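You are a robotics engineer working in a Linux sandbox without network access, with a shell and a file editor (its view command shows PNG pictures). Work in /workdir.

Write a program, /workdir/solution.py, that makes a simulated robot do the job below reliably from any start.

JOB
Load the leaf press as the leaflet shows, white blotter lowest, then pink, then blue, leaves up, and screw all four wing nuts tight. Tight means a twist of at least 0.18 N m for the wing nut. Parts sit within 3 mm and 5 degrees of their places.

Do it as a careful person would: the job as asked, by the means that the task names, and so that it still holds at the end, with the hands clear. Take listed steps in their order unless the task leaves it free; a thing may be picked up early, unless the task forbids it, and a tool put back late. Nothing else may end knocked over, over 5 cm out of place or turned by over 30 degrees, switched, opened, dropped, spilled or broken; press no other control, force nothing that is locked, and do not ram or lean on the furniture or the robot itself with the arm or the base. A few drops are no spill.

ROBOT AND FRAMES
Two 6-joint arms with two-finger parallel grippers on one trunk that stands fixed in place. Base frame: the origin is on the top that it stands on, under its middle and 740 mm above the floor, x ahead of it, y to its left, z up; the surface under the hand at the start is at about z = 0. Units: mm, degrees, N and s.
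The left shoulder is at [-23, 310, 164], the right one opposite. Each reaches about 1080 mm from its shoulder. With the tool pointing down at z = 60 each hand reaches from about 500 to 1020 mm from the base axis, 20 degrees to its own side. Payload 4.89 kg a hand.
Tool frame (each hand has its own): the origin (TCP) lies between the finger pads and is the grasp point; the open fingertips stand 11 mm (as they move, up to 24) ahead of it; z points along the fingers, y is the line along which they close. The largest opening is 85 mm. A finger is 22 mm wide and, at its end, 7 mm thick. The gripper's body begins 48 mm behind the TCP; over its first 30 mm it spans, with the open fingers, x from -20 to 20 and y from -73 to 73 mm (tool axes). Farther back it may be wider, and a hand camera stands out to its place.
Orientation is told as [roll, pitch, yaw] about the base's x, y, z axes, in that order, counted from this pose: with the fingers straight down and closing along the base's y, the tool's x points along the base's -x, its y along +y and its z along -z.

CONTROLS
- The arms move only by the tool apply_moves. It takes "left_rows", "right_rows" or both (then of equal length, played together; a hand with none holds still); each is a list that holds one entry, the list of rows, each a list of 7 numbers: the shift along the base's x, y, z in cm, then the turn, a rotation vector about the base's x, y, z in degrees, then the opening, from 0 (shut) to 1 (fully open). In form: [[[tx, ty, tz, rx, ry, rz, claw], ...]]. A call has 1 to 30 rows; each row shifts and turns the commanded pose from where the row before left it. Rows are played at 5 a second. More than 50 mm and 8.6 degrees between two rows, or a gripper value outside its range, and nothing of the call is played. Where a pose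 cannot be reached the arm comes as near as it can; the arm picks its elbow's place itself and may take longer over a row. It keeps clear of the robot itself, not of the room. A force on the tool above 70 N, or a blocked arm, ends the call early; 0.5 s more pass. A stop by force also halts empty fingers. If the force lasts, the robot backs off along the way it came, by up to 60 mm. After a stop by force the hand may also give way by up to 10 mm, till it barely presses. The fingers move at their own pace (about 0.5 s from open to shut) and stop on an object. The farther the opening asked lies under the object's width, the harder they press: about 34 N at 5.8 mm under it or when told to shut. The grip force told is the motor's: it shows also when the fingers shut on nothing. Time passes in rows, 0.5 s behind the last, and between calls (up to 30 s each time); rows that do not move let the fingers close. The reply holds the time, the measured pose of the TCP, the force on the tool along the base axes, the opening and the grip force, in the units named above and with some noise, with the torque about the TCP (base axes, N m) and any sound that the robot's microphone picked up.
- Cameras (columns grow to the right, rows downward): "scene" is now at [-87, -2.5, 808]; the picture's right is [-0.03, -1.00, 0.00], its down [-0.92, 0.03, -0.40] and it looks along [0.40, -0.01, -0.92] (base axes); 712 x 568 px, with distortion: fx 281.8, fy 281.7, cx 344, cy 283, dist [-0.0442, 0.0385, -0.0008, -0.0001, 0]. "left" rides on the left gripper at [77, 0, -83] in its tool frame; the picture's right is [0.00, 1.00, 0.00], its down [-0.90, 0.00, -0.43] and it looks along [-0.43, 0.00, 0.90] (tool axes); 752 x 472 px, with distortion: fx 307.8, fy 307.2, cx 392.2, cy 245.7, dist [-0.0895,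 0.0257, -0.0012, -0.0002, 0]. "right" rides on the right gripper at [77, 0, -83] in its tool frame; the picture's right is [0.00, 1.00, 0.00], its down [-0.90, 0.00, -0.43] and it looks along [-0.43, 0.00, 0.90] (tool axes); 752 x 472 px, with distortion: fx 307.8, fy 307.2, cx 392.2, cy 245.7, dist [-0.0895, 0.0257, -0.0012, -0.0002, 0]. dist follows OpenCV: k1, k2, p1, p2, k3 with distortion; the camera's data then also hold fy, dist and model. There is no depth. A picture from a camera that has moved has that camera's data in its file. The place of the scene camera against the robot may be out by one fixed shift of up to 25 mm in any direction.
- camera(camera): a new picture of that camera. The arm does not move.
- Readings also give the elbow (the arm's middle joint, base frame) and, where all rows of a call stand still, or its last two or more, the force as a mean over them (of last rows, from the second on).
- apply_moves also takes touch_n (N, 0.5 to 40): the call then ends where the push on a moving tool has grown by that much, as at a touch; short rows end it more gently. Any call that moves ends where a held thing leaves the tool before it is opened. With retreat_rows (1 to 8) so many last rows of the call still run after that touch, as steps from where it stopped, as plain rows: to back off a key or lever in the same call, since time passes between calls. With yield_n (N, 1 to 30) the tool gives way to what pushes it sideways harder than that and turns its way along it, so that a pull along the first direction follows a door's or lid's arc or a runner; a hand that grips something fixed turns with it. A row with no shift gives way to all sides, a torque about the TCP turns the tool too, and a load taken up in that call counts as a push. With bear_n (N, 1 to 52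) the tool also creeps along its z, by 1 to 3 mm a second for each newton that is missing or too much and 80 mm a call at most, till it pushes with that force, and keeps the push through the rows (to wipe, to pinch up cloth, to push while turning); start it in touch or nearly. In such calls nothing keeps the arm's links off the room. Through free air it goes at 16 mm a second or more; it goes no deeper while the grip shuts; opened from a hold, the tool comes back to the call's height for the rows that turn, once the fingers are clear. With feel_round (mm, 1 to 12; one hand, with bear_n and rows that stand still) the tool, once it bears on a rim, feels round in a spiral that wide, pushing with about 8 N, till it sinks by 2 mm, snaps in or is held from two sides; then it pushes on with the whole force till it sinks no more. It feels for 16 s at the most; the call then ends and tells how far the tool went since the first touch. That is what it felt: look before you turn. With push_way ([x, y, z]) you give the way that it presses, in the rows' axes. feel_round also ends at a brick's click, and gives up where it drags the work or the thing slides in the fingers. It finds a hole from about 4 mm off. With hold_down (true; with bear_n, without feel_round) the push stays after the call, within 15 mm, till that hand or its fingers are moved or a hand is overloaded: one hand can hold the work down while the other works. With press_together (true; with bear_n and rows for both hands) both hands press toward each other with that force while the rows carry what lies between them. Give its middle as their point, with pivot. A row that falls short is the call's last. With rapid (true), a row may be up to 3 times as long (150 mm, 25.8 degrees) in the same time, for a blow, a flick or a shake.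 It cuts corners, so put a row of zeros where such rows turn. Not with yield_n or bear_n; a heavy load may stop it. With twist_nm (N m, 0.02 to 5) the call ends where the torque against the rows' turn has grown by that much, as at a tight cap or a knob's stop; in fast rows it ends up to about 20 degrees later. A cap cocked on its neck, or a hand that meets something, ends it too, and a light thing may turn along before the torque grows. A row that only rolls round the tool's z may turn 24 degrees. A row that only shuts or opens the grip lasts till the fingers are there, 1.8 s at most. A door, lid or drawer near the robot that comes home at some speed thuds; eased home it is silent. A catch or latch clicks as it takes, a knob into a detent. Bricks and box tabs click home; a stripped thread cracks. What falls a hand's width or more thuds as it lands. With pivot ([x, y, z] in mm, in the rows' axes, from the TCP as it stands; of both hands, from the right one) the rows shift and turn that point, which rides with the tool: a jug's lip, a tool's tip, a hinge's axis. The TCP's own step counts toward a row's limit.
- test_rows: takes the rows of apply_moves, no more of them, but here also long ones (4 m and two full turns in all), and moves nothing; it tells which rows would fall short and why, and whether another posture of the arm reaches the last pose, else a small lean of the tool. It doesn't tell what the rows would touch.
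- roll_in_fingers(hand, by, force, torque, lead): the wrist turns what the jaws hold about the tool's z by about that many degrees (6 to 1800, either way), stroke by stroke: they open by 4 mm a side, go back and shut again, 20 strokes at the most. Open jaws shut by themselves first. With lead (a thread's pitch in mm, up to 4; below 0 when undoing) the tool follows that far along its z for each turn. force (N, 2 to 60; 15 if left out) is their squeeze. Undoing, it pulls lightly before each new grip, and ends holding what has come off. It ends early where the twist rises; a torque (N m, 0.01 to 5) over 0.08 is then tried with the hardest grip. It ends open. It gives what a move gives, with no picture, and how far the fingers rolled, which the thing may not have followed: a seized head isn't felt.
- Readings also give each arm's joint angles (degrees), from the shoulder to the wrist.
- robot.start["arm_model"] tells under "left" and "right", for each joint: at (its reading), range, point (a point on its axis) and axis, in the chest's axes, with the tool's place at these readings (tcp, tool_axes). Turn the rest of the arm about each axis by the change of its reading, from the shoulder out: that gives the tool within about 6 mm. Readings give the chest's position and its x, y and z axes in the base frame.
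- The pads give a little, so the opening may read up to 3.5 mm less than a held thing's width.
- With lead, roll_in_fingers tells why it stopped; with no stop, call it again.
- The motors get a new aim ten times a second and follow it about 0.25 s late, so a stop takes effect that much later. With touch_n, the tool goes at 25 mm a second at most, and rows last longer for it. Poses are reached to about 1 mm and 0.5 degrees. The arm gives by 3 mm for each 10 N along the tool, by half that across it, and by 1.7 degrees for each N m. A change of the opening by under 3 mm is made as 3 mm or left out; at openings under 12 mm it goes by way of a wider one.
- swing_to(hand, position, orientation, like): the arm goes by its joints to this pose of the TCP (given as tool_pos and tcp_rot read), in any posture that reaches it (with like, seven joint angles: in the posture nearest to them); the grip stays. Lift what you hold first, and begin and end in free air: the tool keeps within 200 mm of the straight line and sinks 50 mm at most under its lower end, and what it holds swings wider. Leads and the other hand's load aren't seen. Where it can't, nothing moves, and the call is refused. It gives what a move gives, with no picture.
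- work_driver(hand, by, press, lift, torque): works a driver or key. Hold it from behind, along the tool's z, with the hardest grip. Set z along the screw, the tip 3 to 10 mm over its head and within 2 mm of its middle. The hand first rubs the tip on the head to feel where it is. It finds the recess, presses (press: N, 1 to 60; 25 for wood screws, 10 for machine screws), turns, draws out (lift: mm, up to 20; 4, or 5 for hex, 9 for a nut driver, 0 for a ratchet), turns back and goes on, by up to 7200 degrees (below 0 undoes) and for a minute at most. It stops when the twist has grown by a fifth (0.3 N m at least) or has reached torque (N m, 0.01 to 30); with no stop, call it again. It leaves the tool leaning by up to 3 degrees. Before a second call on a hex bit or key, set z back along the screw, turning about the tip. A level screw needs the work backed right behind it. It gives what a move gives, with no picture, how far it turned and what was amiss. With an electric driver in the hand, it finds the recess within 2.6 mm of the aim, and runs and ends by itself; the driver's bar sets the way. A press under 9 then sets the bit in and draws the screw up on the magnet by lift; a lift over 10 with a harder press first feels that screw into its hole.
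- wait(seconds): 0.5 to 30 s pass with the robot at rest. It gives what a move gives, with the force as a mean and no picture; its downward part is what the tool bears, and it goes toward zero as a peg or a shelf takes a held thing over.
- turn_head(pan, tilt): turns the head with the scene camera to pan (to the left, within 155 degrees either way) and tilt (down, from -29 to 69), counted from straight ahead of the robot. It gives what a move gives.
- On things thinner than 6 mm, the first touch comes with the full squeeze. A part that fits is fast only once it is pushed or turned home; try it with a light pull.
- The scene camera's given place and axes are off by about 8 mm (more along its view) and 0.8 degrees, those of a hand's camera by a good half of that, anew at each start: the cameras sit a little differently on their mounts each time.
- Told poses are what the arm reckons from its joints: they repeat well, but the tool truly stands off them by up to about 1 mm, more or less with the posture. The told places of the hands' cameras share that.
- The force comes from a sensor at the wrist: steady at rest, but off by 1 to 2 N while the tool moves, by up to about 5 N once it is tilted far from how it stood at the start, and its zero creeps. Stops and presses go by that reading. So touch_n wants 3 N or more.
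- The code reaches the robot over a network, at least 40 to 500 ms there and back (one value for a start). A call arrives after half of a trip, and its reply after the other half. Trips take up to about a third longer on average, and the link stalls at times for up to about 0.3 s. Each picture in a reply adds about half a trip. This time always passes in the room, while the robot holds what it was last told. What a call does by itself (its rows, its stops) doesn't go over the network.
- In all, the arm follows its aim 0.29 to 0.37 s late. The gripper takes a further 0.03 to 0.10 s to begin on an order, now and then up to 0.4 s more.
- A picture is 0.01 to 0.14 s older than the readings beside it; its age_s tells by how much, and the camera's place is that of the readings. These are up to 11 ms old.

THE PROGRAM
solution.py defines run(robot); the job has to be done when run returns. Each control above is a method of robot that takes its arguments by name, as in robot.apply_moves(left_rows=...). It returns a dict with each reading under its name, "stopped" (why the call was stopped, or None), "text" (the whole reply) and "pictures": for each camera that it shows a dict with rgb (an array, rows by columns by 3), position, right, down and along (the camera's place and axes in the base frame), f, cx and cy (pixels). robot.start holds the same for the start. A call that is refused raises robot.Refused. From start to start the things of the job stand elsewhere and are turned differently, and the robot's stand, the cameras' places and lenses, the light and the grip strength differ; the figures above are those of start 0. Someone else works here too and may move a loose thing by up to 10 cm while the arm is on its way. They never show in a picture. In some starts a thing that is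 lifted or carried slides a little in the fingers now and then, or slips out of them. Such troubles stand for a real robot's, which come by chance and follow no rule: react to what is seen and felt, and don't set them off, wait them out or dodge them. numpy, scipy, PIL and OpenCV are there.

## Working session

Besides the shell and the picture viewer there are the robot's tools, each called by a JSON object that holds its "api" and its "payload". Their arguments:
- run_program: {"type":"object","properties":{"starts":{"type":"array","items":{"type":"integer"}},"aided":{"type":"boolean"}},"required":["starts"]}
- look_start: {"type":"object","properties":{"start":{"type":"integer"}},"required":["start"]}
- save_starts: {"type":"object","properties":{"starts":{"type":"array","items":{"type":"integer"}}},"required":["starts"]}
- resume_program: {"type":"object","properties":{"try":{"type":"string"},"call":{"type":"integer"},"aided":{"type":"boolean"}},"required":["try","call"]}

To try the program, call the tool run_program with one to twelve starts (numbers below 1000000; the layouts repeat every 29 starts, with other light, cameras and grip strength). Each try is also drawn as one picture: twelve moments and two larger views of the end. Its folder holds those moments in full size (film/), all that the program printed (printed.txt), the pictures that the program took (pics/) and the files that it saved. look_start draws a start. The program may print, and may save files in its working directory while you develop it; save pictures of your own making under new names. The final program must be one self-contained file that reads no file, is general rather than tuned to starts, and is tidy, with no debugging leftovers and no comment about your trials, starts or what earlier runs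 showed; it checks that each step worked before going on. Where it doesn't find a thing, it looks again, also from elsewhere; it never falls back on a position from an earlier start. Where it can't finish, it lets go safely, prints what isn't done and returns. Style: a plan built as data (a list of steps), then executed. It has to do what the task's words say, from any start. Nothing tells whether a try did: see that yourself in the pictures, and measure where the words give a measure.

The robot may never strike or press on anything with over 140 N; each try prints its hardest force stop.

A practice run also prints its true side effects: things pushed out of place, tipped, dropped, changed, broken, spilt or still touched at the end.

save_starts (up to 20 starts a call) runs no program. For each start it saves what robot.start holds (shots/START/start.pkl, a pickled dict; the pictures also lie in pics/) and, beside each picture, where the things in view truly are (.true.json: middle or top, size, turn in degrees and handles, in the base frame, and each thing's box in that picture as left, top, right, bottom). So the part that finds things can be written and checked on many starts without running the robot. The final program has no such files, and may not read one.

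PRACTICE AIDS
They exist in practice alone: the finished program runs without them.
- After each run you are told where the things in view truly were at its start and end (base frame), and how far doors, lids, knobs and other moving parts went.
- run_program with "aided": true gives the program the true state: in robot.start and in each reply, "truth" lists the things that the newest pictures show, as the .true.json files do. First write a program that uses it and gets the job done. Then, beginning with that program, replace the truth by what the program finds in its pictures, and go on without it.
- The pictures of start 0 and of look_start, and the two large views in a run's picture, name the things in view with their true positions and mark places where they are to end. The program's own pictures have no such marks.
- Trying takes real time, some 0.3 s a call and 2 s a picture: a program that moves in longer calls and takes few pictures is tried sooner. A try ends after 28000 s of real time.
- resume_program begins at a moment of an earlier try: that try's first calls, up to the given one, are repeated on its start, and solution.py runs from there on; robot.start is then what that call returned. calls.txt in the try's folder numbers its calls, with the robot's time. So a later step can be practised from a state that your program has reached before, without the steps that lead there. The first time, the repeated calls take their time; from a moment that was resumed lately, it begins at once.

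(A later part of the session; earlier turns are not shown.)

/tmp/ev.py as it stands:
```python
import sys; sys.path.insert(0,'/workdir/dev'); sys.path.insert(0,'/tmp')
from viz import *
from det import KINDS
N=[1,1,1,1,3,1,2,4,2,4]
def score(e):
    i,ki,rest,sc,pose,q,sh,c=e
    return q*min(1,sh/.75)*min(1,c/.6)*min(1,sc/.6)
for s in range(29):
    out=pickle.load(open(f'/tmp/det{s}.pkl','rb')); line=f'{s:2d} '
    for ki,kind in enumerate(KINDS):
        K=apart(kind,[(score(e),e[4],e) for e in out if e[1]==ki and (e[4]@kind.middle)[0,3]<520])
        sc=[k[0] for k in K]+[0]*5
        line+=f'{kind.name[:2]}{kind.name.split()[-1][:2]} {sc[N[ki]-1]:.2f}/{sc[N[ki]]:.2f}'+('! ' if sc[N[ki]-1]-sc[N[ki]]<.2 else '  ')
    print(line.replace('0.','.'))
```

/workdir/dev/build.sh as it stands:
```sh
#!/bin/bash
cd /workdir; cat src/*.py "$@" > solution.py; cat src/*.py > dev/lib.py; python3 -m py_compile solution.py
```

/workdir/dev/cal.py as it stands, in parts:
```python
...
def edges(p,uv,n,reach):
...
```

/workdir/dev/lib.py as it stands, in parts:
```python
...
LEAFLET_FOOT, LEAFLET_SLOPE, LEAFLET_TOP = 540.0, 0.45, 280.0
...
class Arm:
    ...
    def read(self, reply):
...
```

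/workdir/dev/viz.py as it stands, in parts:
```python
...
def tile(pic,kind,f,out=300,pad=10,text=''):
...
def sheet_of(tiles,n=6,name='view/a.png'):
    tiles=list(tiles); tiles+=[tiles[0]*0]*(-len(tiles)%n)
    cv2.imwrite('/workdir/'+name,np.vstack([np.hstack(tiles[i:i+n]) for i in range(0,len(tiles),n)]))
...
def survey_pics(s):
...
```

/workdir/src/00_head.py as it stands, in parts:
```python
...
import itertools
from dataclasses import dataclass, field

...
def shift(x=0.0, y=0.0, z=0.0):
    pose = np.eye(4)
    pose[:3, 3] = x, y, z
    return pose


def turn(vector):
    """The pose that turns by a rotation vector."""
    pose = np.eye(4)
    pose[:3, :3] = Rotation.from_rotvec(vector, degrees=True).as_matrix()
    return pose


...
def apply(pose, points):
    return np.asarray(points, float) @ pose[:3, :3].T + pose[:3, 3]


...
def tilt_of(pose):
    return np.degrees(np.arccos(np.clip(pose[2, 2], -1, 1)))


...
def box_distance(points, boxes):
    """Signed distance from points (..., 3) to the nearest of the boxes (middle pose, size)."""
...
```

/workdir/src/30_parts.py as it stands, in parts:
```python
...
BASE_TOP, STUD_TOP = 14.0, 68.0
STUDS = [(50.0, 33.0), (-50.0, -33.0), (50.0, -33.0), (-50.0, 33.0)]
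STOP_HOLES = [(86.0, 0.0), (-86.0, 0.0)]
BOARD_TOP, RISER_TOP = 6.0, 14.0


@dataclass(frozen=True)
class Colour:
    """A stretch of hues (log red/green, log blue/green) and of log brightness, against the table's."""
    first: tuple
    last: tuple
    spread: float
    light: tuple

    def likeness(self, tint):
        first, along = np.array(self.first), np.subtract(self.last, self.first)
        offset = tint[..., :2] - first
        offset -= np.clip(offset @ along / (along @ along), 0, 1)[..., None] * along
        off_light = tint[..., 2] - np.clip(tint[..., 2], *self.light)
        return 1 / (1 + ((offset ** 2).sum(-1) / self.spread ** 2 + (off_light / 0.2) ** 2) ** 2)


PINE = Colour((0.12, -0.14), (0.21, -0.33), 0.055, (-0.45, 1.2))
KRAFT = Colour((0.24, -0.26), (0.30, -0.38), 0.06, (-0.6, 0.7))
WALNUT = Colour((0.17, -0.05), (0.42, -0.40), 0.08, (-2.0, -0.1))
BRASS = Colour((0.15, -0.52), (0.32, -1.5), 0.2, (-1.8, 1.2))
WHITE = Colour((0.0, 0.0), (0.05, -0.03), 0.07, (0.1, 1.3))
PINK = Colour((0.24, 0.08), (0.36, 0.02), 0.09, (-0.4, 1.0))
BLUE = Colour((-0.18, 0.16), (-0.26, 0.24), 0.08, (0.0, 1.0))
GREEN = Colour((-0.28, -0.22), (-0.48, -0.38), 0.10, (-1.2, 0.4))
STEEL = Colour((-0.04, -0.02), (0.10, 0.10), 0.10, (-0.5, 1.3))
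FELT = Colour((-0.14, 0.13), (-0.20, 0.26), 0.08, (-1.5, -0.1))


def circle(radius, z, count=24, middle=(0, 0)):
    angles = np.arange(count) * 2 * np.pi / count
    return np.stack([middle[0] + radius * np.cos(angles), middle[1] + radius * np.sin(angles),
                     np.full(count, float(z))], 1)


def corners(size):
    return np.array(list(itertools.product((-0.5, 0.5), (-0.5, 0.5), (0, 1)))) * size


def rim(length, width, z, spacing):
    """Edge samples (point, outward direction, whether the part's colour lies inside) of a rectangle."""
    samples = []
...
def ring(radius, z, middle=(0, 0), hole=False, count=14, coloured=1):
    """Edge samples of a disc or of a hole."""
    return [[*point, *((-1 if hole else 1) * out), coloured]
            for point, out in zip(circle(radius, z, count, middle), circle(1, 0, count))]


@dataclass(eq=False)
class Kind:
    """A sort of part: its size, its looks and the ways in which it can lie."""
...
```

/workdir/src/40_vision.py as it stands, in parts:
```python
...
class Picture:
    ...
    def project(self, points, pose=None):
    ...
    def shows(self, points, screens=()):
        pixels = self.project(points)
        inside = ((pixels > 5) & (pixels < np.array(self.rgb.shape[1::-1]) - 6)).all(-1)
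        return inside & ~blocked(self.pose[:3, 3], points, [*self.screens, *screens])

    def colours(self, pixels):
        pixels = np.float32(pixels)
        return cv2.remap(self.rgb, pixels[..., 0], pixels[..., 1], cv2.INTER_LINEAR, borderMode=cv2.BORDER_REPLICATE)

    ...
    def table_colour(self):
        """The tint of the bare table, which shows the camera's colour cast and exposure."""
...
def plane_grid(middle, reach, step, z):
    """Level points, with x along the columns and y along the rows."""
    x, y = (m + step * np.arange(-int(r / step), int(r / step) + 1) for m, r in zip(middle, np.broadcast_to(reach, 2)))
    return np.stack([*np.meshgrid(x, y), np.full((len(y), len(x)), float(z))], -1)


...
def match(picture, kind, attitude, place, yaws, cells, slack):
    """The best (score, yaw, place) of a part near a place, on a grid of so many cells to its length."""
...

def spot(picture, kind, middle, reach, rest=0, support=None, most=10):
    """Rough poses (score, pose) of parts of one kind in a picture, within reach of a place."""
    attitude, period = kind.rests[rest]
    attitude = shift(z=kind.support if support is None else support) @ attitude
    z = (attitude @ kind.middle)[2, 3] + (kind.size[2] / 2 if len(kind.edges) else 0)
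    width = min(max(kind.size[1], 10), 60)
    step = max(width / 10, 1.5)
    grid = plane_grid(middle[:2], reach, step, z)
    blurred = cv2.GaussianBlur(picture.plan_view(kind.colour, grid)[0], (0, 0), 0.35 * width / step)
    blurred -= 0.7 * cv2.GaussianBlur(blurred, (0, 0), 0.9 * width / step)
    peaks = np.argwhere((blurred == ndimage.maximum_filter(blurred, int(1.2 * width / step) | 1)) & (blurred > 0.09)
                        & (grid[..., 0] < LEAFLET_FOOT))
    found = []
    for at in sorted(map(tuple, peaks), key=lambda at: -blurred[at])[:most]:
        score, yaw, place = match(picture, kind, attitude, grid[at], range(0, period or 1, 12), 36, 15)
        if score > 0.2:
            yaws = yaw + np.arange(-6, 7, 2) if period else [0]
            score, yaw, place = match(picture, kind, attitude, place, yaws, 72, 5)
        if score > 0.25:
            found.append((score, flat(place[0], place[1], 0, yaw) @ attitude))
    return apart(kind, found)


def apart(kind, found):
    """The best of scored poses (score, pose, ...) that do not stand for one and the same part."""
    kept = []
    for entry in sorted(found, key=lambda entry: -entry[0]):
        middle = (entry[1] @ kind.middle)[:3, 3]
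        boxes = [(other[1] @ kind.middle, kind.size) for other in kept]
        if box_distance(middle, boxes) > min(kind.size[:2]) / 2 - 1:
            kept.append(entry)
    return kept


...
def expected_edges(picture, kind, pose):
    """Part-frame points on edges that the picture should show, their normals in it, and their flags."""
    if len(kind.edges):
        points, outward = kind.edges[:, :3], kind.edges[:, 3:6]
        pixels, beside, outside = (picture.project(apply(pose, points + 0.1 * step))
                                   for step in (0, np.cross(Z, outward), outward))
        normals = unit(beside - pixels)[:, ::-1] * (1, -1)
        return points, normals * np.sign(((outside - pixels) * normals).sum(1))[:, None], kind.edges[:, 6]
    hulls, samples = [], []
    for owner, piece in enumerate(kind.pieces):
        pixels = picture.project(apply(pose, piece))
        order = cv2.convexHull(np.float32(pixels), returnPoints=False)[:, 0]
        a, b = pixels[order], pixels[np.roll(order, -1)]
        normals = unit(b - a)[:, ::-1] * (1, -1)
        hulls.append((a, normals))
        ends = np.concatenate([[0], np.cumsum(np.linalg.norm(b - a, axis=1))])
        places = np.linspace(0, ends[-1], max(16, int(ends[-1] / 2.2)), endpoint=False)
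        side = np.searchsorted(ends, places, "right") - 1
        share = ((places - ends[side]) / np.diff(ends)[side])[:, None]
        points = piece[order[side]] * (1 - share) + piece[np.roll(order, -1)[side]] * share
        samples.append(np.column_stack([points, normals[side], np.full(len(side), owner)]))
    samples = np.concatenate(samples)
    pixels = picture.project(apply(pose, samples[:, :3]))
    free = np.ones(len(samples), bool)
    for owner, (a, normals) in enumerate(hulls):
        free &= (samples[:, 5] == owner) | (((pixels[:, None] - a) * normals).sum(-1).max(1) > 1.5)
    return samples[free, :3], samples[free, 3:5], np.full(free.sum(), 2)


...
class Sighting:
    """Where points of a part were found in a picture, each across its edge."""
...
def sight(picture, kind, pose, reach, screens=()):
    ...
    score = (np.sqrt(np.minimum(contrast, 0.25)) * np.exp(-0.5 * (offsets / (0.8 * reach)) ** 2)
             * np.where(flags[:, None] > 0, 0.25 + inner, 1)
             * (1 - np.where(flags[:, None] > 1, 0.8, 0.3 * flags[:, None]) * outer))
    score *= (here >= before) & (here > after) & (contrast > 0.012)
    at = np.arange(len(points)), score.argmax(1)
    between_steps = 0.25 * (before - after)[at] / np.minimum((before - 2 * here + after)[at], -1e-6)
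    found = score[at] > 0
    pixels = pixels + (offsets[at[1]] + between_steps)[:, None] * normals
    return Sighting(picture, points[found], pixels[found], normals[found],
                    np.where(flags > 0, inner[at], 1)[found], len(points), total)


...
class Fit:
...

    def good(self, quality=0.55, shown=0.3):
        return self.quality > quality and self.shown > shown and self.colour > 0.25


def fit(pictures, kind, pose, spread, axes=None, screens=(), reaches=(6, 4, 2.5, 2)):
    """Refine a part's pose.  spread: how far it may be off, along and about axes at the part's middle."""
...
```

View /workdir/view/a.png

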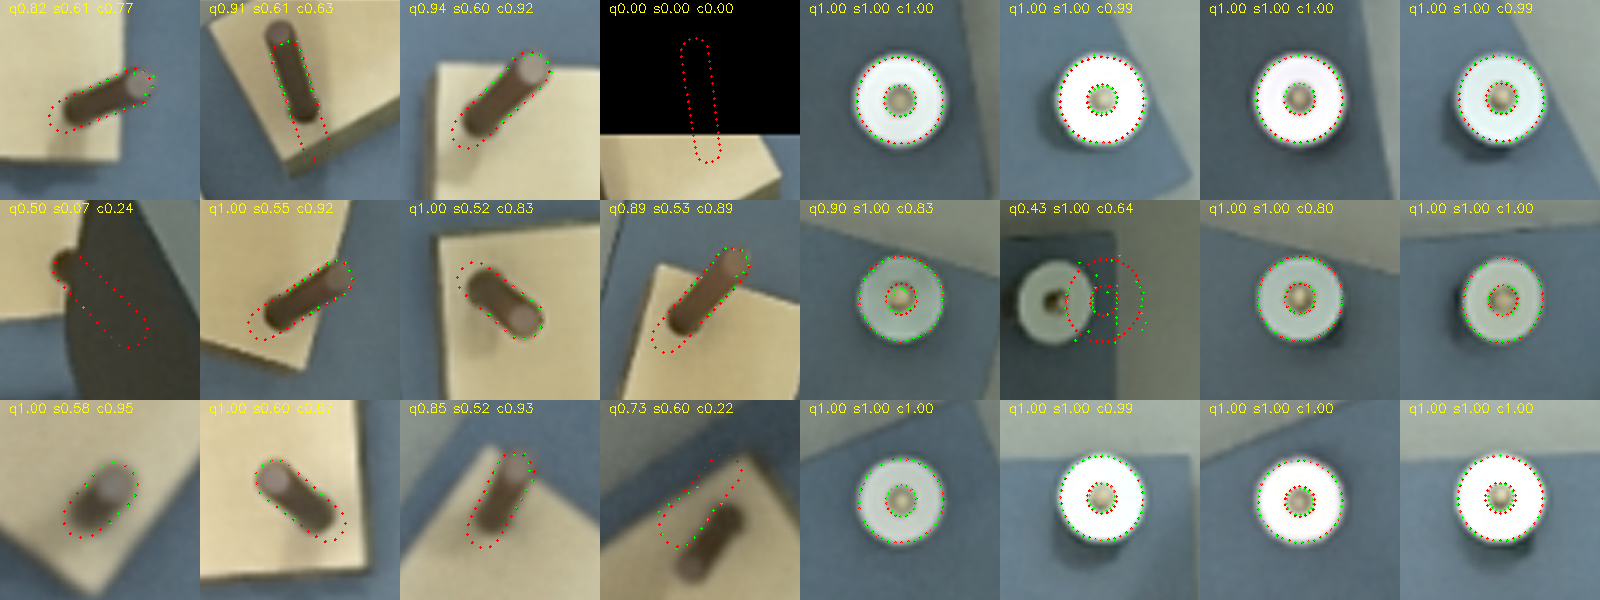

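```bash
cd /workdir && python3 - <<'E'
s=open('src/30_parts.py').read()
a=s.index('@dataclass(eq=False)\nclass Kind')
s=s[:a]+'''@dataclass(frozen=True)
class Grip:
    """A way to pinch a part: at a point of it, along one of its axes."""
    height: float           # of the point, over the part's underside
    width: float
    dip: float              # how far under the point the fingertips should reach
    least: float            # and how far they must
    axis: tuple = (0, 1, 0)
    cost: float = 0.0


@dataclass(eq=False)
class Kind:
    """A sort of part: its size, its looks, the ways in which it can lie and be gripped."""
    name: str
    size: tuple
    colour: Colour
    grips: list = field(default_factory=list)
    edges: list = field(default_factory=list)       # samples on its top; without them its outline is used
    pieces: list = None                             # convex pieces, as corner points
    rests: list = None                              # attitude on a level support, and period of its yaw
    support: float = RISER_TOP                      # the height on which it is laid out
    wobble: float = 1.0                             # how far off its attitude it tends to lie
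    planted: "Kind" = None                          # what shows of it when it stands in a hole

    def __post_init__(self):
        self.edges = np.array(self.edges, float).reshape(-1, 7)
        self.pieces = self.pieces or [corners(self.size)]
        self.rests = self.rests or [(np.eye(4), 180)]
        self.middle = shift(z=self.size[2] / 2)
        self.round = self.rests[0][1] == 0

    def points(self):
        return np.concatenate(self.pieces)

    def look(self, pose):
        return self.planted if self.planted and tilt_of(pose) < 45 else self


def sheet(name, thickness, colour):
    grip = Grip(thickness / 2, 58.0, min(thickness / 2 + 1.5, 4.5), 0.5)
    return Kind(name, (161.0, 58.0, thickness), colour, [grip], rim(161.0, 58.0, thickness, 4))


def drum(*rings):
    return np.concatenate([circle(radius, z) for radius, z in rings])


def wing(sign):
    outline = [(5.0, 2.5), (11.0, 4.3), (16.0, 10.4), (16.0, 16.0), (12.9, 18.2), (8.7, 16.2), (5.0, 9.5)]
    return np.array([(x, sign * y, z) for y, z in outline for x in (-1.2, 1.2)])


BASE = Kind("press base", (204.0, 104.0, BASE_TOP), PINE, support=0.0, wobble=0.3, edges=(
    rim(204.0, 103.4, BASE_TOP, 5)
    + [s for hole in STOP_HOLES for s in ring(4.47, BASE_TOP, hole, hole=True)]
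    + [s for stud in STUDS for s in ring(1.95, STUD_TOP + 0.3, stud, count=10, coloured=0)]))
WHITE_BLOTTER = sheet("white blotter", 3.0, WHITE)
PINK_BLOTTER = sheet("pink blotter", 3.0, PINK)
BLUE_BLOTTER = sheet("blue blotter", 3.0, BLUE)
CARD = sheet("drying card", 4.0, KRAFT)
PLATE = sheet("pressing plate", 9.0, GREEN)
BATTEN = Kind("clamp batten", (92.0, 22.0, 12.0), WALNUT, [Grip(6.0, 22.0, 4.5, -1.5)],
              rim(91.6, 21.6, 12.0, 3) + [s for x in (-33, 33) for s in ring(3.9, 12.0, (x, 0), hole=True)],
              support=BOARD_TOP / 2, wobble=6.0)
WASHER = Kind("washer", (18.0, 18.0, 2.0), STEEL, [Grip(1.0, 18.0, 5.0, 0.2)],
              ring(9.05, 2.0, count=40) + ring(3.25, 2.0, hole=True, count=18),
              pieces=[drum((9, 0), (9, 2))], rests=[(np.eye(4), 0)])
STOP = Kind("end stop", (8.0, 8.0, 44.0), WALNUT, [Grip(35.0, 8.0, 8.0, 1.5)], support=7.0, wobble=2.0,
            pieces=[drum((3, 0), (4, 1), (4, 43), (3, 44))],
            rests=[(np.eye(4), 0), (shift(-22, 0, 4) @ turn(90 * Y), 180)])
STOP.planted = replace(STOP, pieces=[drum((4, 13), (4, 43), (3, 44)), drum((4.4, 13))])
NUT = Kind("wing nut", (13.0, 32.0, 18.2), BRASS,
           [Grip(13.2, 32.0, 7.0, 2.5), Grip(8.7, 17.4, 5.0, -0.3, axis=(0, 0, 1), cost=40)],
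           support=BOARD_TOP / 2, wobble=8.0, pieces=[drum((6.5, 0), (5.1, 9.4)), wing(1), wing(-1)],
           rests=[(np.eye(4), 180), (shift(-9.1, 0, 6.5) @ turn(90 * Y), 360)])
'''
s=s.replace("BOARD_TOP, RISER_TOP = 6.0, 14.0","BOARD_TOP, RISER_TOP, HOLDER_TOP = 6.0, 14.0, 20.0")
open('src/30_parts.py','w').write(s)
s=open('src/00_head.py').read()
s=s.replace("import dataclass, field","import dataclass, field, replace")
open('src/00_head.py','w').write(s)

s=open('src/40_vision.py').read()
s=s.replace('''def spot(picture, kind, middle, reach, rest=0, support=None, most=10):
    """Rough poses (score, pose) of parts of one kind in a picture, within reach of a place."""
    attitude, period = kind.rests[rest]
    attitude = shift(z=kind.support if support is None else support) @ attitude
    z = (attitude @ kind.middle)[2, 3] + (kind.size[2] / 2 if len(kind.edges) else 0)
''','''def peaks_of(scores, grid, spacing, least, most):
    """The highest peaks (score, point) of scores on a grid, before the leaflet."""
    peaks = np.argwhere((scores == ndimage.maximum_filter(scores, int(spacing) | 1)) & (scores > least)
                        & (grid[..., 0] < LEAFLET_FOOT - 10))
    return sorted(((scores[tuple(at)], grid[tuple(at)]) for at in peaks), key=lambda peak: -peak[0])[:most]


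def spot_washers(picture, middle, reach, support):
    """Washers have the table's colour, so they are found by their two round edges."""
    step = 0.9
    grid = plane_grid(middle[:2], reach, step, support + WASHER.size[2])
    light = cv2.GaussianBlur(np.log(picture.colours(picture.project(grid)).mean(-1) + 20), (0, 0), 0.7)
    slope = cv2.Sobel(light, cv2.CV_32F, 1, 0) + 1j * cv2.Sobel(light, cv2.CV_32F, 0, 1)
    direction = slope ** 2 / (np.abs(slope) ** 2 + 0.15 ** 2) * picture.shows(grid)
    offsets = plane_grid((0, 0), 12, step, 0) @ (1, 1j, 0)
    rings = [np.exp(-(np.abs(offsets) - radius) ** 2 / 0.8) for radius in (9.0, 3.25)]
    radial = np.exp(2j * np.angle(offsets)) * (0.7 * rings[0] / rings[0].sum() + 0.3 * rings[1] / rings[1].sum())
    scores = sum(cv2.filter2D(np.float32(part(direction)), -1, np.float32(part(radial))) for part in (np.real, np.imag))
    return [(score, shift(x, y, support)) for score, (x, y, _) in peaks_of(scores, grid, 20, 0.3, 10)]


def spot(picture, kind, middle, reach, rest, support):
    """Rough poses (score, pose) of parts of one kind in a picture, within reach of a place."""
    if kind is WASHER:
        return spot_washers(picture, middle, reach, support)
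    attitude, period = kind.rests[rest]
    attitude = shift(z=support) @ attitude
    kind = kind.look(attitude)
    z = apply(attitude, kind.edges[:1, :3] if len(kind.edges) else kind.points())[:, 2].mean()
''')
s=s.replace('''    peaks = np.argwhere((blurred == ndimage.maximum_filter(blurred, int(1.2 * width / step) | 1)) & (blurred > 0.09)
                        & (grid[..., 0] < LEAFLET_FOOT))
    found = []
    for at in sorted(map(tuple, peaks), key=lambda at: -blurred[at])[:most]:
        score, yaw, place = match(picture, kind, attitude, grid[at], range(0, period or 1, 12), 36, 15)
''','''    found = []
    for _, place in peaks_of(blurred, grid, 1.2 * width / step, 0.09, 10 if period else 30):
        score, yaw, place = match(picture, kind, attitude, place, range(0, period or 1, 12), 36, 15)
''')
s=s.replace('''        middle = (entry[1] @ kind.middle)[:3, 3]
        boxes = [(other[1] @ kind.middle, kind.size) for other in kept]
        if box_distance(middle, boxes) > min(kind.size[:2]) / 2 - 1:
            kept.append(entry)
    return kept
''','''        if not any(overlap(kind, entry[1], kind, other[1]) for other in kept):
            kept.append(entry)
    return kept


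def overlap(kind, pose, other_kind, other_pose):
    """Whether, seen from above, a part's middle lies so near another part that both cannot be there."""
    middle, other = pose @ kind.middle, other_pose @ other_kind.middle
    point = np.append(middle[:2, 3], other[2, 3])
    return box_distance(point, [(other, other_kind.size)]) < min(max(min(kind.size[:2]) / 2 - 1, 6), 12)
''')
s=s.replace('''    def good(self, quality=0.55, shown=0.3):
        return self.quality > quality and self.shown > shown and self.colour > 0.25
''','''    def trust(self, shown=0.7):
        return self.quality * min(1, self.shown / shown) * min(1, self.colour / 0.55)
''')
s+='''

def detect(picture, kind, middle, reach, supports, rests=None, screens=()):
    """Fits (trust, pose, fit) of the parts of one kind that a picture shows near a place."""
    found = []
    for rest, support in itertools.product(rests or range(len(kind.rests)), supports):
        for score, pose in spot(picture, kind, middle, reach, rest, support):
            wobble = kind.wobble
            result = fit([picture], kind.look(pose), pose, (4, 4, 5, wobble, wobble, 6), screens=screens)
            found.append((result.trust() * min(1, score / 0.55), result.pose, result))
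    return apart(kind, [entry for entry in found if entry[0] > 0.3])
'''
open('src/40_vision.py','w').write(s)
E
dev/build.sh
cat > /tmp/det.py <<'E'
import sys; sys.path.insert(0,'/workdir/dev')
from viz import *
KINDS=[BASE,WHITE_BLOTTER,PINK_BLOTTER,BLUE_BLOTTER,CARD,PLATE,BATTEN,WASHER,STOP,NUT]
def work(s):
    cv2.setNumThreads(1)
    P,A,truth,st=survey_pics(s); out=[e for e in pickle.load(open(f'/tmp/det{s}.pkl','rb')) if e[1] not in (7,8)]; tt={}
    for a in A.values():
        a.grey=np.median([p.grey for p in P if p.arm is a][:3],0)
    for i,p in enumerate(P):
        p.grey=p.table_colour()
        c=p.pose[:3,3]
        for ki,kind in enumerate(KINDS):
            if ki not in (7,8): continue
            t=time.time()
            for tr,pose,f in detect(p,kind,c,280,[kind.support],[0]):
                out.append((i,ki,0,tr/f.trust()*.6,f.pose,f.quality,f.shown,f.colour))
            tt[kind.name]=tt.get(kind.name,0)+time.time()-t
    pickle.dump(out,open(f'/tmp/det{s}.pkl','wb')); return s,{k:round(v,1) for k,v in tt.items()}
if __name__=='__main__':
    import multiprocessing as mp
    with mp.Pool(2) as pool:
        for r in pool.imap(work,map(int,sys.argv[1:])): print(r)
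E
export OMP_NUM_THREADS=1 OPENBLAS_NUM_THREADS=1; time python3 /tmp/det.py $(seq 0 28) | tail -1
python3 - <<'E'
s=open('/tmp/ev.py').read()
s=s.replace("for ki,kind in enumerate(KINDS):\n","big=[]\n    for ki,kind in enumerate(KINDS):\n")
s=s.replace("<520])","<520 and not any(overlap(kind,e[4],k,p) for k,p in big)]); big+=[(kind,k[1]) for k in K[:N[ki]]]; ALL.setdefault(s,[]).extend((ki,k[1],k[2][0]) for k in K[:N[ki]])")
s=s.replace("for s in range(29):","ALL={}\nfor s in range(29):")
s=s.replace("        line+=","        if ki in(1,6,7,8,9): line+=")
s+="pickle.dump(ALL,open('/workdir/dev/layouts.pkl','wb'))\n"
open('/tmp/ev.py','w').write(s)
E
python3 /tmp/ev.py
```

```text
(0, {'washer': 3.9, 'end stop': 3.9})
 0 whbl 1.00/.48  clba .94/.33  wawa 1.00/.56  enst .93/.60  winu .82/.52  
 1 whbl 1.00/.66  clba 1.00/.71  wawa .44/.43! enst .55/.53! winu .89/.67  
 2 whbl .97/.45  clba .98/.32  wawa .34/.33! enst .52/.45! winu .81/.34  
 3 whbl 1.00/.59  clba .91/.57  wawa .49/.47! enst .45/.44! winu .95/.66  
 4 whbl 1.00/.83! clba 1.00/.59  wawa .33/.32! enst .53/.48! winu .94/.58  
 5 whbl 1.00/.50  clba .51/.45! wawa .34/.33! enst .57/.47! winu .93/.43  
 6 whbl 1.00/.60  clba .88/.47  wawa .36/.34! enst .42/.30! winu .91/.60  
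 7 whbl .85/.63  clba .98/.64  wawa .37/.37! enst .52/.51! winu .94/.57  
 8 whbl .92/.52  clba .99/.61  wawa .31/.31! enst .51/.47! winu .89/.63  
 9 whbl .88/.46  clba .98/.20  wawa .44/.42! enst .55/.50! winu .91/.49  
10 whbl 1.00/.50  clba .97/.59  wawa .38/.38! enst .53/.28  winu .95/.65  
11 whbl .97/.55  clba .94/.55  wawa .50/.46! enst .55/.54! winu .92/.58  
12 whbl 1.00/.56  clba .98/.48  wawa .39/.38! enst .47/.46! winu .97/.51  
13 whbl 1.00/.71  clba .91/.61  wawa .42/.41! enst .48/.45! winu .97/.88! 
14 whbl 1.00/.49  clba .96/.49  wawa .42/.40! enst .49/.41! winu .88/.61  
15 whbl 1.00/.50  clba .86/.35  wawa .37/.36! enst .53/.46! winu .68/.60! 
16 whbl 1.00/.58  clba .97/.56  wawa .35/.35! enst .57/.42! winu .90/.62  
17 whbl 1.00/.46  clba .62/.39  wawa .39/.35! enst .57/.53! winu .89/.56  
18 whbl 1.00/.49  clba .94/.52  wawa .36/.31! enst .46/.43! winu .95/.66  
19 whbl 1.00/.46  clba .91/.73! wawa .41/.40! enst .53/.51! winu .92/.65  
20 whbl 1.00/.55  clba 1.00/.90! wawa .39/.39! enst .56/.53! winu .88/.55  
21 whbl 1.00/.57  clba .95/.72  wawa .37/.36! enst .53/.50! winu .97/.66  
22 whbl 1.00/.49  clba 1.00/.64  wawa .38/.37! enst .48/.46! winu .94/.53  
23 whbl 1.00/.53  clba .99/.44  wawa .46/.46! enst .53/.43! winu .94/.45  
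24 whbl 1.00/.76  clba .99/.65  wawa .35/.34! enst .48/.47! winu .95/.53  
25 whbl 1.00/.49  clba .99/.41  wawa .41/.40! enst .45/.44! winu .71/.62! 
26 whbl 1.00/.79  clba .99/.69  wawa .40/.39! enst .60/.55! winu .97/.59  
27 whbl 1.00/.51  clba .75/.54  wawa .42/.40! enst .51/.38! winu .72/.64! 
28 whbl 1.00/.48  clba .98/.54  wawa .34/.34! enst .45/.39! winu .78/.59! multiprocessing.pool.RemoteTraceback: 
"""
Traceback (most recent call last):
  File "/tmp/det.py", line 15, in work
    for tr,pose,f in detect(p,kind,c,280,[kind.support],[0]):
                     ~~~~~~^^^^^^^^^^^^^^^^^^^^^^^^^^^^^^^^^
  File "/workdir/dev/lib.py", line 917, in detect
    result = fit([picture], kind.look(pose), pose, (4, 4, 5, wobble, wobble, 6), screens=screens)
  File "/workdir/dev/lib.py", line 906, in fit
    max(s.sought / s.total for s in sightings),
    ~~~^^^^^^^^^^^^^^^^^^^^^^^^^^^^^^^^^^^^^^^
  File "/workdir/dev/lib.py", line 906, in <genexpr>
    max(s.sought / s.total for s in sightings),
        ~~~~~~~~~^~~~~~~~~
ZeroDivisionError: division by zero
"""

The above exception was the direct cause of the following exception:

Traceback (most recent call last):
  File "/tmp/det.py", line 22, in <module>
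    for r in pool.imap(work,map(int,sys.argv[1:])): print(r)
             ~~~~~~~~~^^^^^^^^^^^^^^^^^^^^^^^^^^^^
ZeroDivisionError: division by zero

real	0m9.714s
user	0m15.520s
sys	0m1.427s
```

```bash
cd /workdir && sed -i 's|max(s.sought / s.total for s in sightings)|max(s.sought / max(s.total, 1) for s in sightings)|; s|sum(-1).max(1) > 1.5)|sum(-1).max(1) > 0.7)|' src/40_vision.py && dev/build.sh; export OMP_NUM_THREADS=1 OPENBLAS_NUM_THREADS=1; time python3 /tmp/det.py $(seq 0 28) 2>&1| tail -1; sed -i 's/if ki in(1,6,7,8,9)/if ki in(7,8)/; s/print(line.replace(.0\..,.\..))/print(line.replace("0.","."),end="\\n" if s%3==2 else "|")/' /tmp/ev.py; python3 /tmp/ev.py
```

```text
(28, {'washer': 4.3, 'end stop': 4.7})
 0 wawa 1.00/.56  enst .93/.60  | 1 wawa 1.00/.35  enst .79/.66! | 2 wawa 1.00/.52  enst .81/.78! 
 3 wawa 1.00/.00  enst .73/.64! | 4 wawa 1.00/.43  enst .74/.61! | 5 wawa 1.00/.50  enst .88/.80! 
 6 wawa 1.00/.29  enst .83/.66! | 7 wawa 1.00/.39  enst .76/.74! | 8 wawa 1.00/.48  enst .76/.68! 
 9 wawa 1.00/.57  enst 1.00/.73  |10 wawa .93/.44  enst .87/.85! |11 wawa .98/.43  enst .90/.89! 
12 wawa .88/.47  enst .74/.60! |13 wawa 1.00/.50  enst .70/.65! |14 wawa 1.00/.33  enst .83/.50  
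15 wawa 1.00/.47  enst .84/.60  |16 wawa 1.00/.42  enst .93/.57  |17 wawa 1.00/.51  enst .95/.75! 
18 wawa 1.00/.36  enst .65/.60! |19 wawa 1.00/.43  enst .75/.74! |20 wawa 1.00/.43  enst .92/.66  
21 wawa 1.00/.35  enst .82/.67! |22 wawa 1.00/.43  enst .74/.64! |23 wawa 1.00/.52  enst .82/.70! 
24 wawa 1.00/.41  enst .75/.58! |25 wawa 1.00/.44  enst .69/.67! |26 wawa 1.00/.43  enst .73/.69! 
27 wawa .97/.44  enst .93/.56  |28 wawa 1.00/.38  enst .95/.87! |
real	2m40.839s
user	4m9.410s
sys	0m17.521s
```

```bash
cd /workdir && cat > /tmp/a.py <<'E'
import sys; sys.path.insert(0,'/workdir/dev'); sys.path.insert(0,'/tmp')
from viz import *
from det import KINDS
LAY=pickle.load(open('dev/layouts.pkl','rb'))
T=[]
for s in (2,7,10,11,13,18,25,28):
    P,A,truth,st=survey_pics(s)
    for a in A.values(): a.grey=np.median([p.grey for p in P if p.arm is a][:3],0)
    out=pickle.load(open(f'/tmp/det{s}.pkl','rb'))
    sc=lambda e:e[5]*min(1,e[6]/.75)*min(1,e[7]/.6)*min(1,e[3]/.6)
    big=[(KINDS[k],p) for k,p,_ in LAY[s] if k<8]
    K=apart(STOP,[(sc(e),e[4],e) for e in out if e[1]==8 and not any(overlap(STOP,e[4],k,p) for k,p in big)])[:4]
    for k in K:
        e=k[2]; p=P[e[0]]; p.grey=p.table_colour(); f=fit([p],STOP.planted,e[4],(1,1,1,1,1,1),reaches=(2,))
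        T.append(tile(p,STOP.planted,f,190,pad=12,text=f'{e[3]:.2f}'))
sheet_of(T,8)
E
python3 /tmp/a.py
```

```text
(no output)
```

View /workdir/view/a.png

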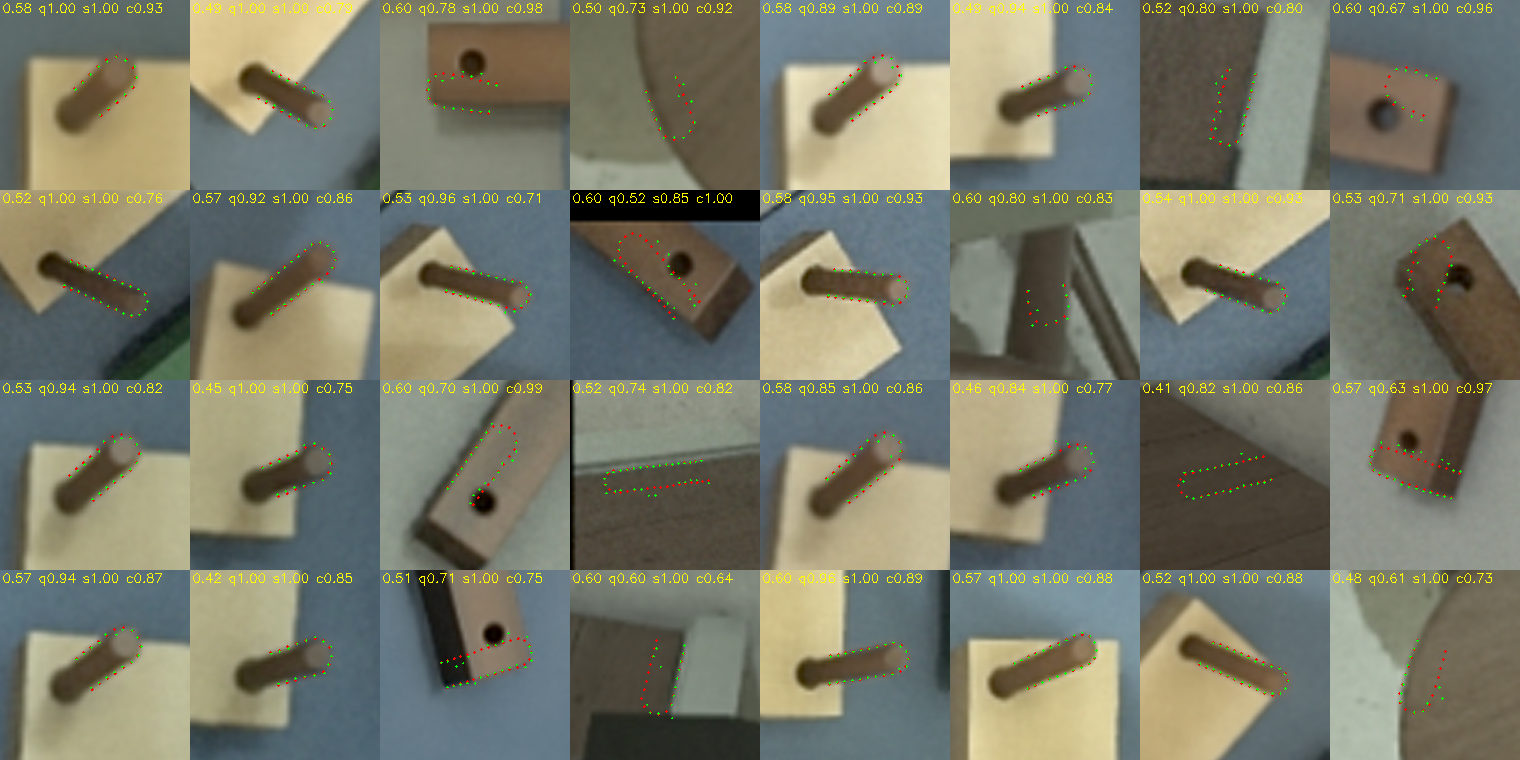

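```bash
cd /workdir && python3 - <<'E'
s=open('src/40_vision.py').read()
s=s.replace('''    return Sighting(picture, points[found], pixels[found], normals[found],
                    np.where(flags > 0, inner[at], 1)[found], len(points), total)''','''    coloured = np.choose(flags.astype(int), [1, inner[at], inner[at] * (1 - outer[at])])
    return Sighting(picture, points[found], pixels[found], normals[found], coloured[found], len(points), total)''')
open('src/40_vision.py','w').write(s)
s=open('src/30_parts.py').read()
s=s.replace("pieces=[drum((4, 13), (4, 43), (3, 44)), drum((4.4, 13))])","pieces=[drum((4.15, 13), (4, 43), (3, 44))])")
s=s.replace("WALNUT = Colour((0.17, -0.05), (0.42, -0.40), 0.08, (-2.0, -0.1))","WALNUT = Colour((0.17, -0.05), (0.42, -0.36), 0.075, (-2.0, -0.2))")
open('src/30_parts.py','w').write(s)
E
dev/build.sh; sed -i 's/not in (7,8)/not in (8,)/g' /tmp/det.py; export OMP_NUM_THREADS=1 OPENBLAS_NUM_THREADS=1; time python3 /tmp/det.py $(seq 0 28) 2>&1| tail -1;  sed -i 's/if ki in(7,8)/if ki in(8,)/; s/s%3==2/s%6==5/' /tmp/ev.py; python3 /tmp/ev.py
python3 - <<'E'
import sys; sys.path.insert(0,'/workdir/dev')
from viz import *
TR=pickle.load(open('dev/truth.pkl','rb')); tp=[];fp=[]
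for s in range(29):
    T=np.array([t['centre'][:2] for t in TR[s][1] if 'stop' in t['name']])
    if len(T)<2: continue
    for e in pickle.load(open(f'/tmp/det{s}.pkl','rb')):
        if e[1]==8: (tp if np.linalg.norm(T-e[4][:2,3],axis=1).min()<14 else fp).append((e[3],*e[5:]))
print()
for a in (tp,fp): print(len(a),np.percentile(a,[10,25,50,75,90,98],axis=0).T)
E
```

```text
(28, {'end stop': 3.6})
 0 enst .61/.41  | 1 enst .64/.64! | 2 enst .66/.59! | 3 enst .58/.52! | 4 enst .59/.52! | 5 enst .68/.30  
 6 enst .54/.48! | 7 enst .61/.60! | 8 enst .64/.56! | 9 enst .80/.67! |10 enst .64/.59! |11 enst .87/.49  
12 enst .49/.46! |13 enst .58/.56! |14 enst .50/.31! |15 enst .74/.64! |16 enst .55/.48! |17 enst .71/.70! 
18 enst .50/.47! |19 enst .58/.55! |20 enst .66/.60! |21 enst .57/.54! |22 enst .54/.52! |23 enst .67/.63! 
24 enst .59/.58! |25 enst .57/.48! |26 enst .58/.58! |27 enst .88/.39  |28 enst .62/.61! |
127 [[0.33 0.41 0.46 0.5  0.54 0.59]
 [0.88 0.93 0.96 1.   1.   1.  ]
 [1.   1.   1.   1.   1.   1.  ]
 [0.36 0.4  0.46 0.52 0.62 0.68]]
548 [[0.41 0.5  0.57 0.6  0.6  0.6 ]
 [0.44 0.5  0.56 0.64 0.71 0.78]
 [1.   1.   1.   1.   1.   1.  ]
 [0.42 0.49 0.58 0.65 0.73 0.83]]
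real	1m17.506s
user	2m1.181s
sys	0m5.324s
```

```bash
cd /workdir && python3 - <<'E'
s=open('src/40_vision.py').read()
s=s.replace('''    coloured = np.choose(flags.astype(int), [1, inner[at], inner[at] * (1 - outer[at])])
''','''    coloured = np.where(flags > 0, inner[at], 1)
''').replace("min(1, score / 0.55)","min(1, score / 0.35)")
open('src/40_vision.py','w').write(s)
s=open('/tmp/ev.py').read()
s=s.replace("return q*min(1,sh/.75)*min(1,c/.6)*min(1,sc/.6)","return q*min(1,sh/.7)*min(1,c/(.55 if ki!=8 else .3))*min(1,sc/(.35))")
s=s.replace("if ki in(8,)","if ki in(1,6,8,9)").replace("s%6==5","s%2==1")
open('/tmp/ev.py','w').write(s)
E
dev/build.sh; python3 /tmp/ev.py
```

```text
 0 whbl 1.00/.60  clba .94/.49  enst .96/.66  winu .82/.76! | 1 whbl 1.00/.75  clba 1.00/.81! enst .96/.86! winu .89/.81! 
 2 whbl .97/.52  clba .98/.45  enst 1.00/.59  winu .81/.48  | 3 whbl 1.00/.59  clba .91/.76! enst .93/.72  winu .95/.87! 
 4 whbl 1.00/.83! clba 1.00/.59  enst .88/.78! winu .94/.76! | 5 whbl 1.00/.60  clba .51/.50! enst 1.00/.64  winu .93/.69  
 6 whbl 1.00/.67  clba .88/.52  enst .96/.61  winu .91/.74! | 7 whbl .91/.74! clba .98/.72  enst .92/.78! winu .94/.76! 
 8 whbl .99/.56  clba .99/.64  enst .92/.67  winu .89/.71! | 9 whbl 1.00/.50  clba .98/.40  enst 1.00/.67  winu .91/.77! 
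10 whbl 1.00/.54  clba .97/.72  enst 1.00/.71  winu .95/.83! |11 whbl 1.00/.64  clba .94/.66  enst 1.00/.75  winu .92/.79! 
12 whbl 1.00/.57  clba .98/.65  enst 1.00/.75  winu .97/.66  |13 whbl 1.00/.81! clba .98/.69  enst .96/.71  winu .97/.94! 
14 whbl 1.00/.51  clba .96/.62  enst .96/.71  winu .88/.74! |15 whbl 1.00/.52  clba .86/.51  enst 1.00/.69  winu .76/.68! 
16 whbl 1.00/.60  clba .97/.66  enst 1.00/.67  winu .91/.72! |17 whbl 1.00/.47  clba .62/.47! enst .95/.71  winu .89/.70! 
18 whbl 1.00/.50  clba .94/.57  enst .96/.59  winu .95/.71  |19 whbl 1.00/.59  clba .91/.74! enst .96/.72  winu .92/.83! 
20 whbl 1.00/.55  clba 1.00/.92! enst .96/.72  winu .93/.74! |21 whbl 1.00/.68  clba .95/.74  enst .81/.74! winu .97/.71  
22 whbl 1.00/.53  clba 1.00/.68  enst .96/.70  winu .94/.70  |23 whbl 1.00/.60  clba .99/.58  enst .96/.82! winu .94/.66  
24 whbl 1.00/.78  clba .99/.65  enst .90/.63  winu .95/.67  |25 whbl 1.00/.57  clba .99/.52  enst .96/.67  winu .95/.79! 
26 whbl 1.00/.80! clba .99/.74  enst .96/.77! winu .97/.77  |27 whbl 1.00/.61  clba .75/.63! enst 1.00/.62  winu .77/.74! 
28 whbl 1.00/.57  clba .98/.59  enst 1.00/.96! winu .78/.71! |
```

```bash
cd /workdir && cat > /tmp/a.py <<'E'
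import sys; sys.path.insert(0,'/workdir/dev'); sys.path.insert(0,'/tmp')
from viz import *
LAY=pickle.load(open('dev/layouts.pkl','rb'))
T=[]
for s in range(29):
    P=None
    for k,pose,i in LAY[s]:
        if k not in (6,9): continue
        kind=NUT if k==9 else BATTEN
        if P is None:
            P,A,truth,st=survey_pics(s)
            cards=np.array([p[:2,3] for k2,p,_ in LAY[s] if k2==4]); c=cards.mean(0)
        m=(pose@kind.middle)[:3,3]-np.append(c,0)
        edge=min(abs(m[0]+228) if abs(m[1])<150 else 99,abs(abs(m[1])-128) if m[0]>-250 else 99)
        f=fit([P[i]],kind,pose,(2,2,2,5,5,5),reaches=(2.5,2))
        if (kind is NUT and edge<13) or f.quality<.8 or (kind is BATTEN and edge<10):
            T.append(tile(P[i],kind,f,190,pad=14,text=f'{s}'))
print(len(T)); sheet_of(T[:50],10)
E
python3 /tmp/a.py
```

```text
34
```

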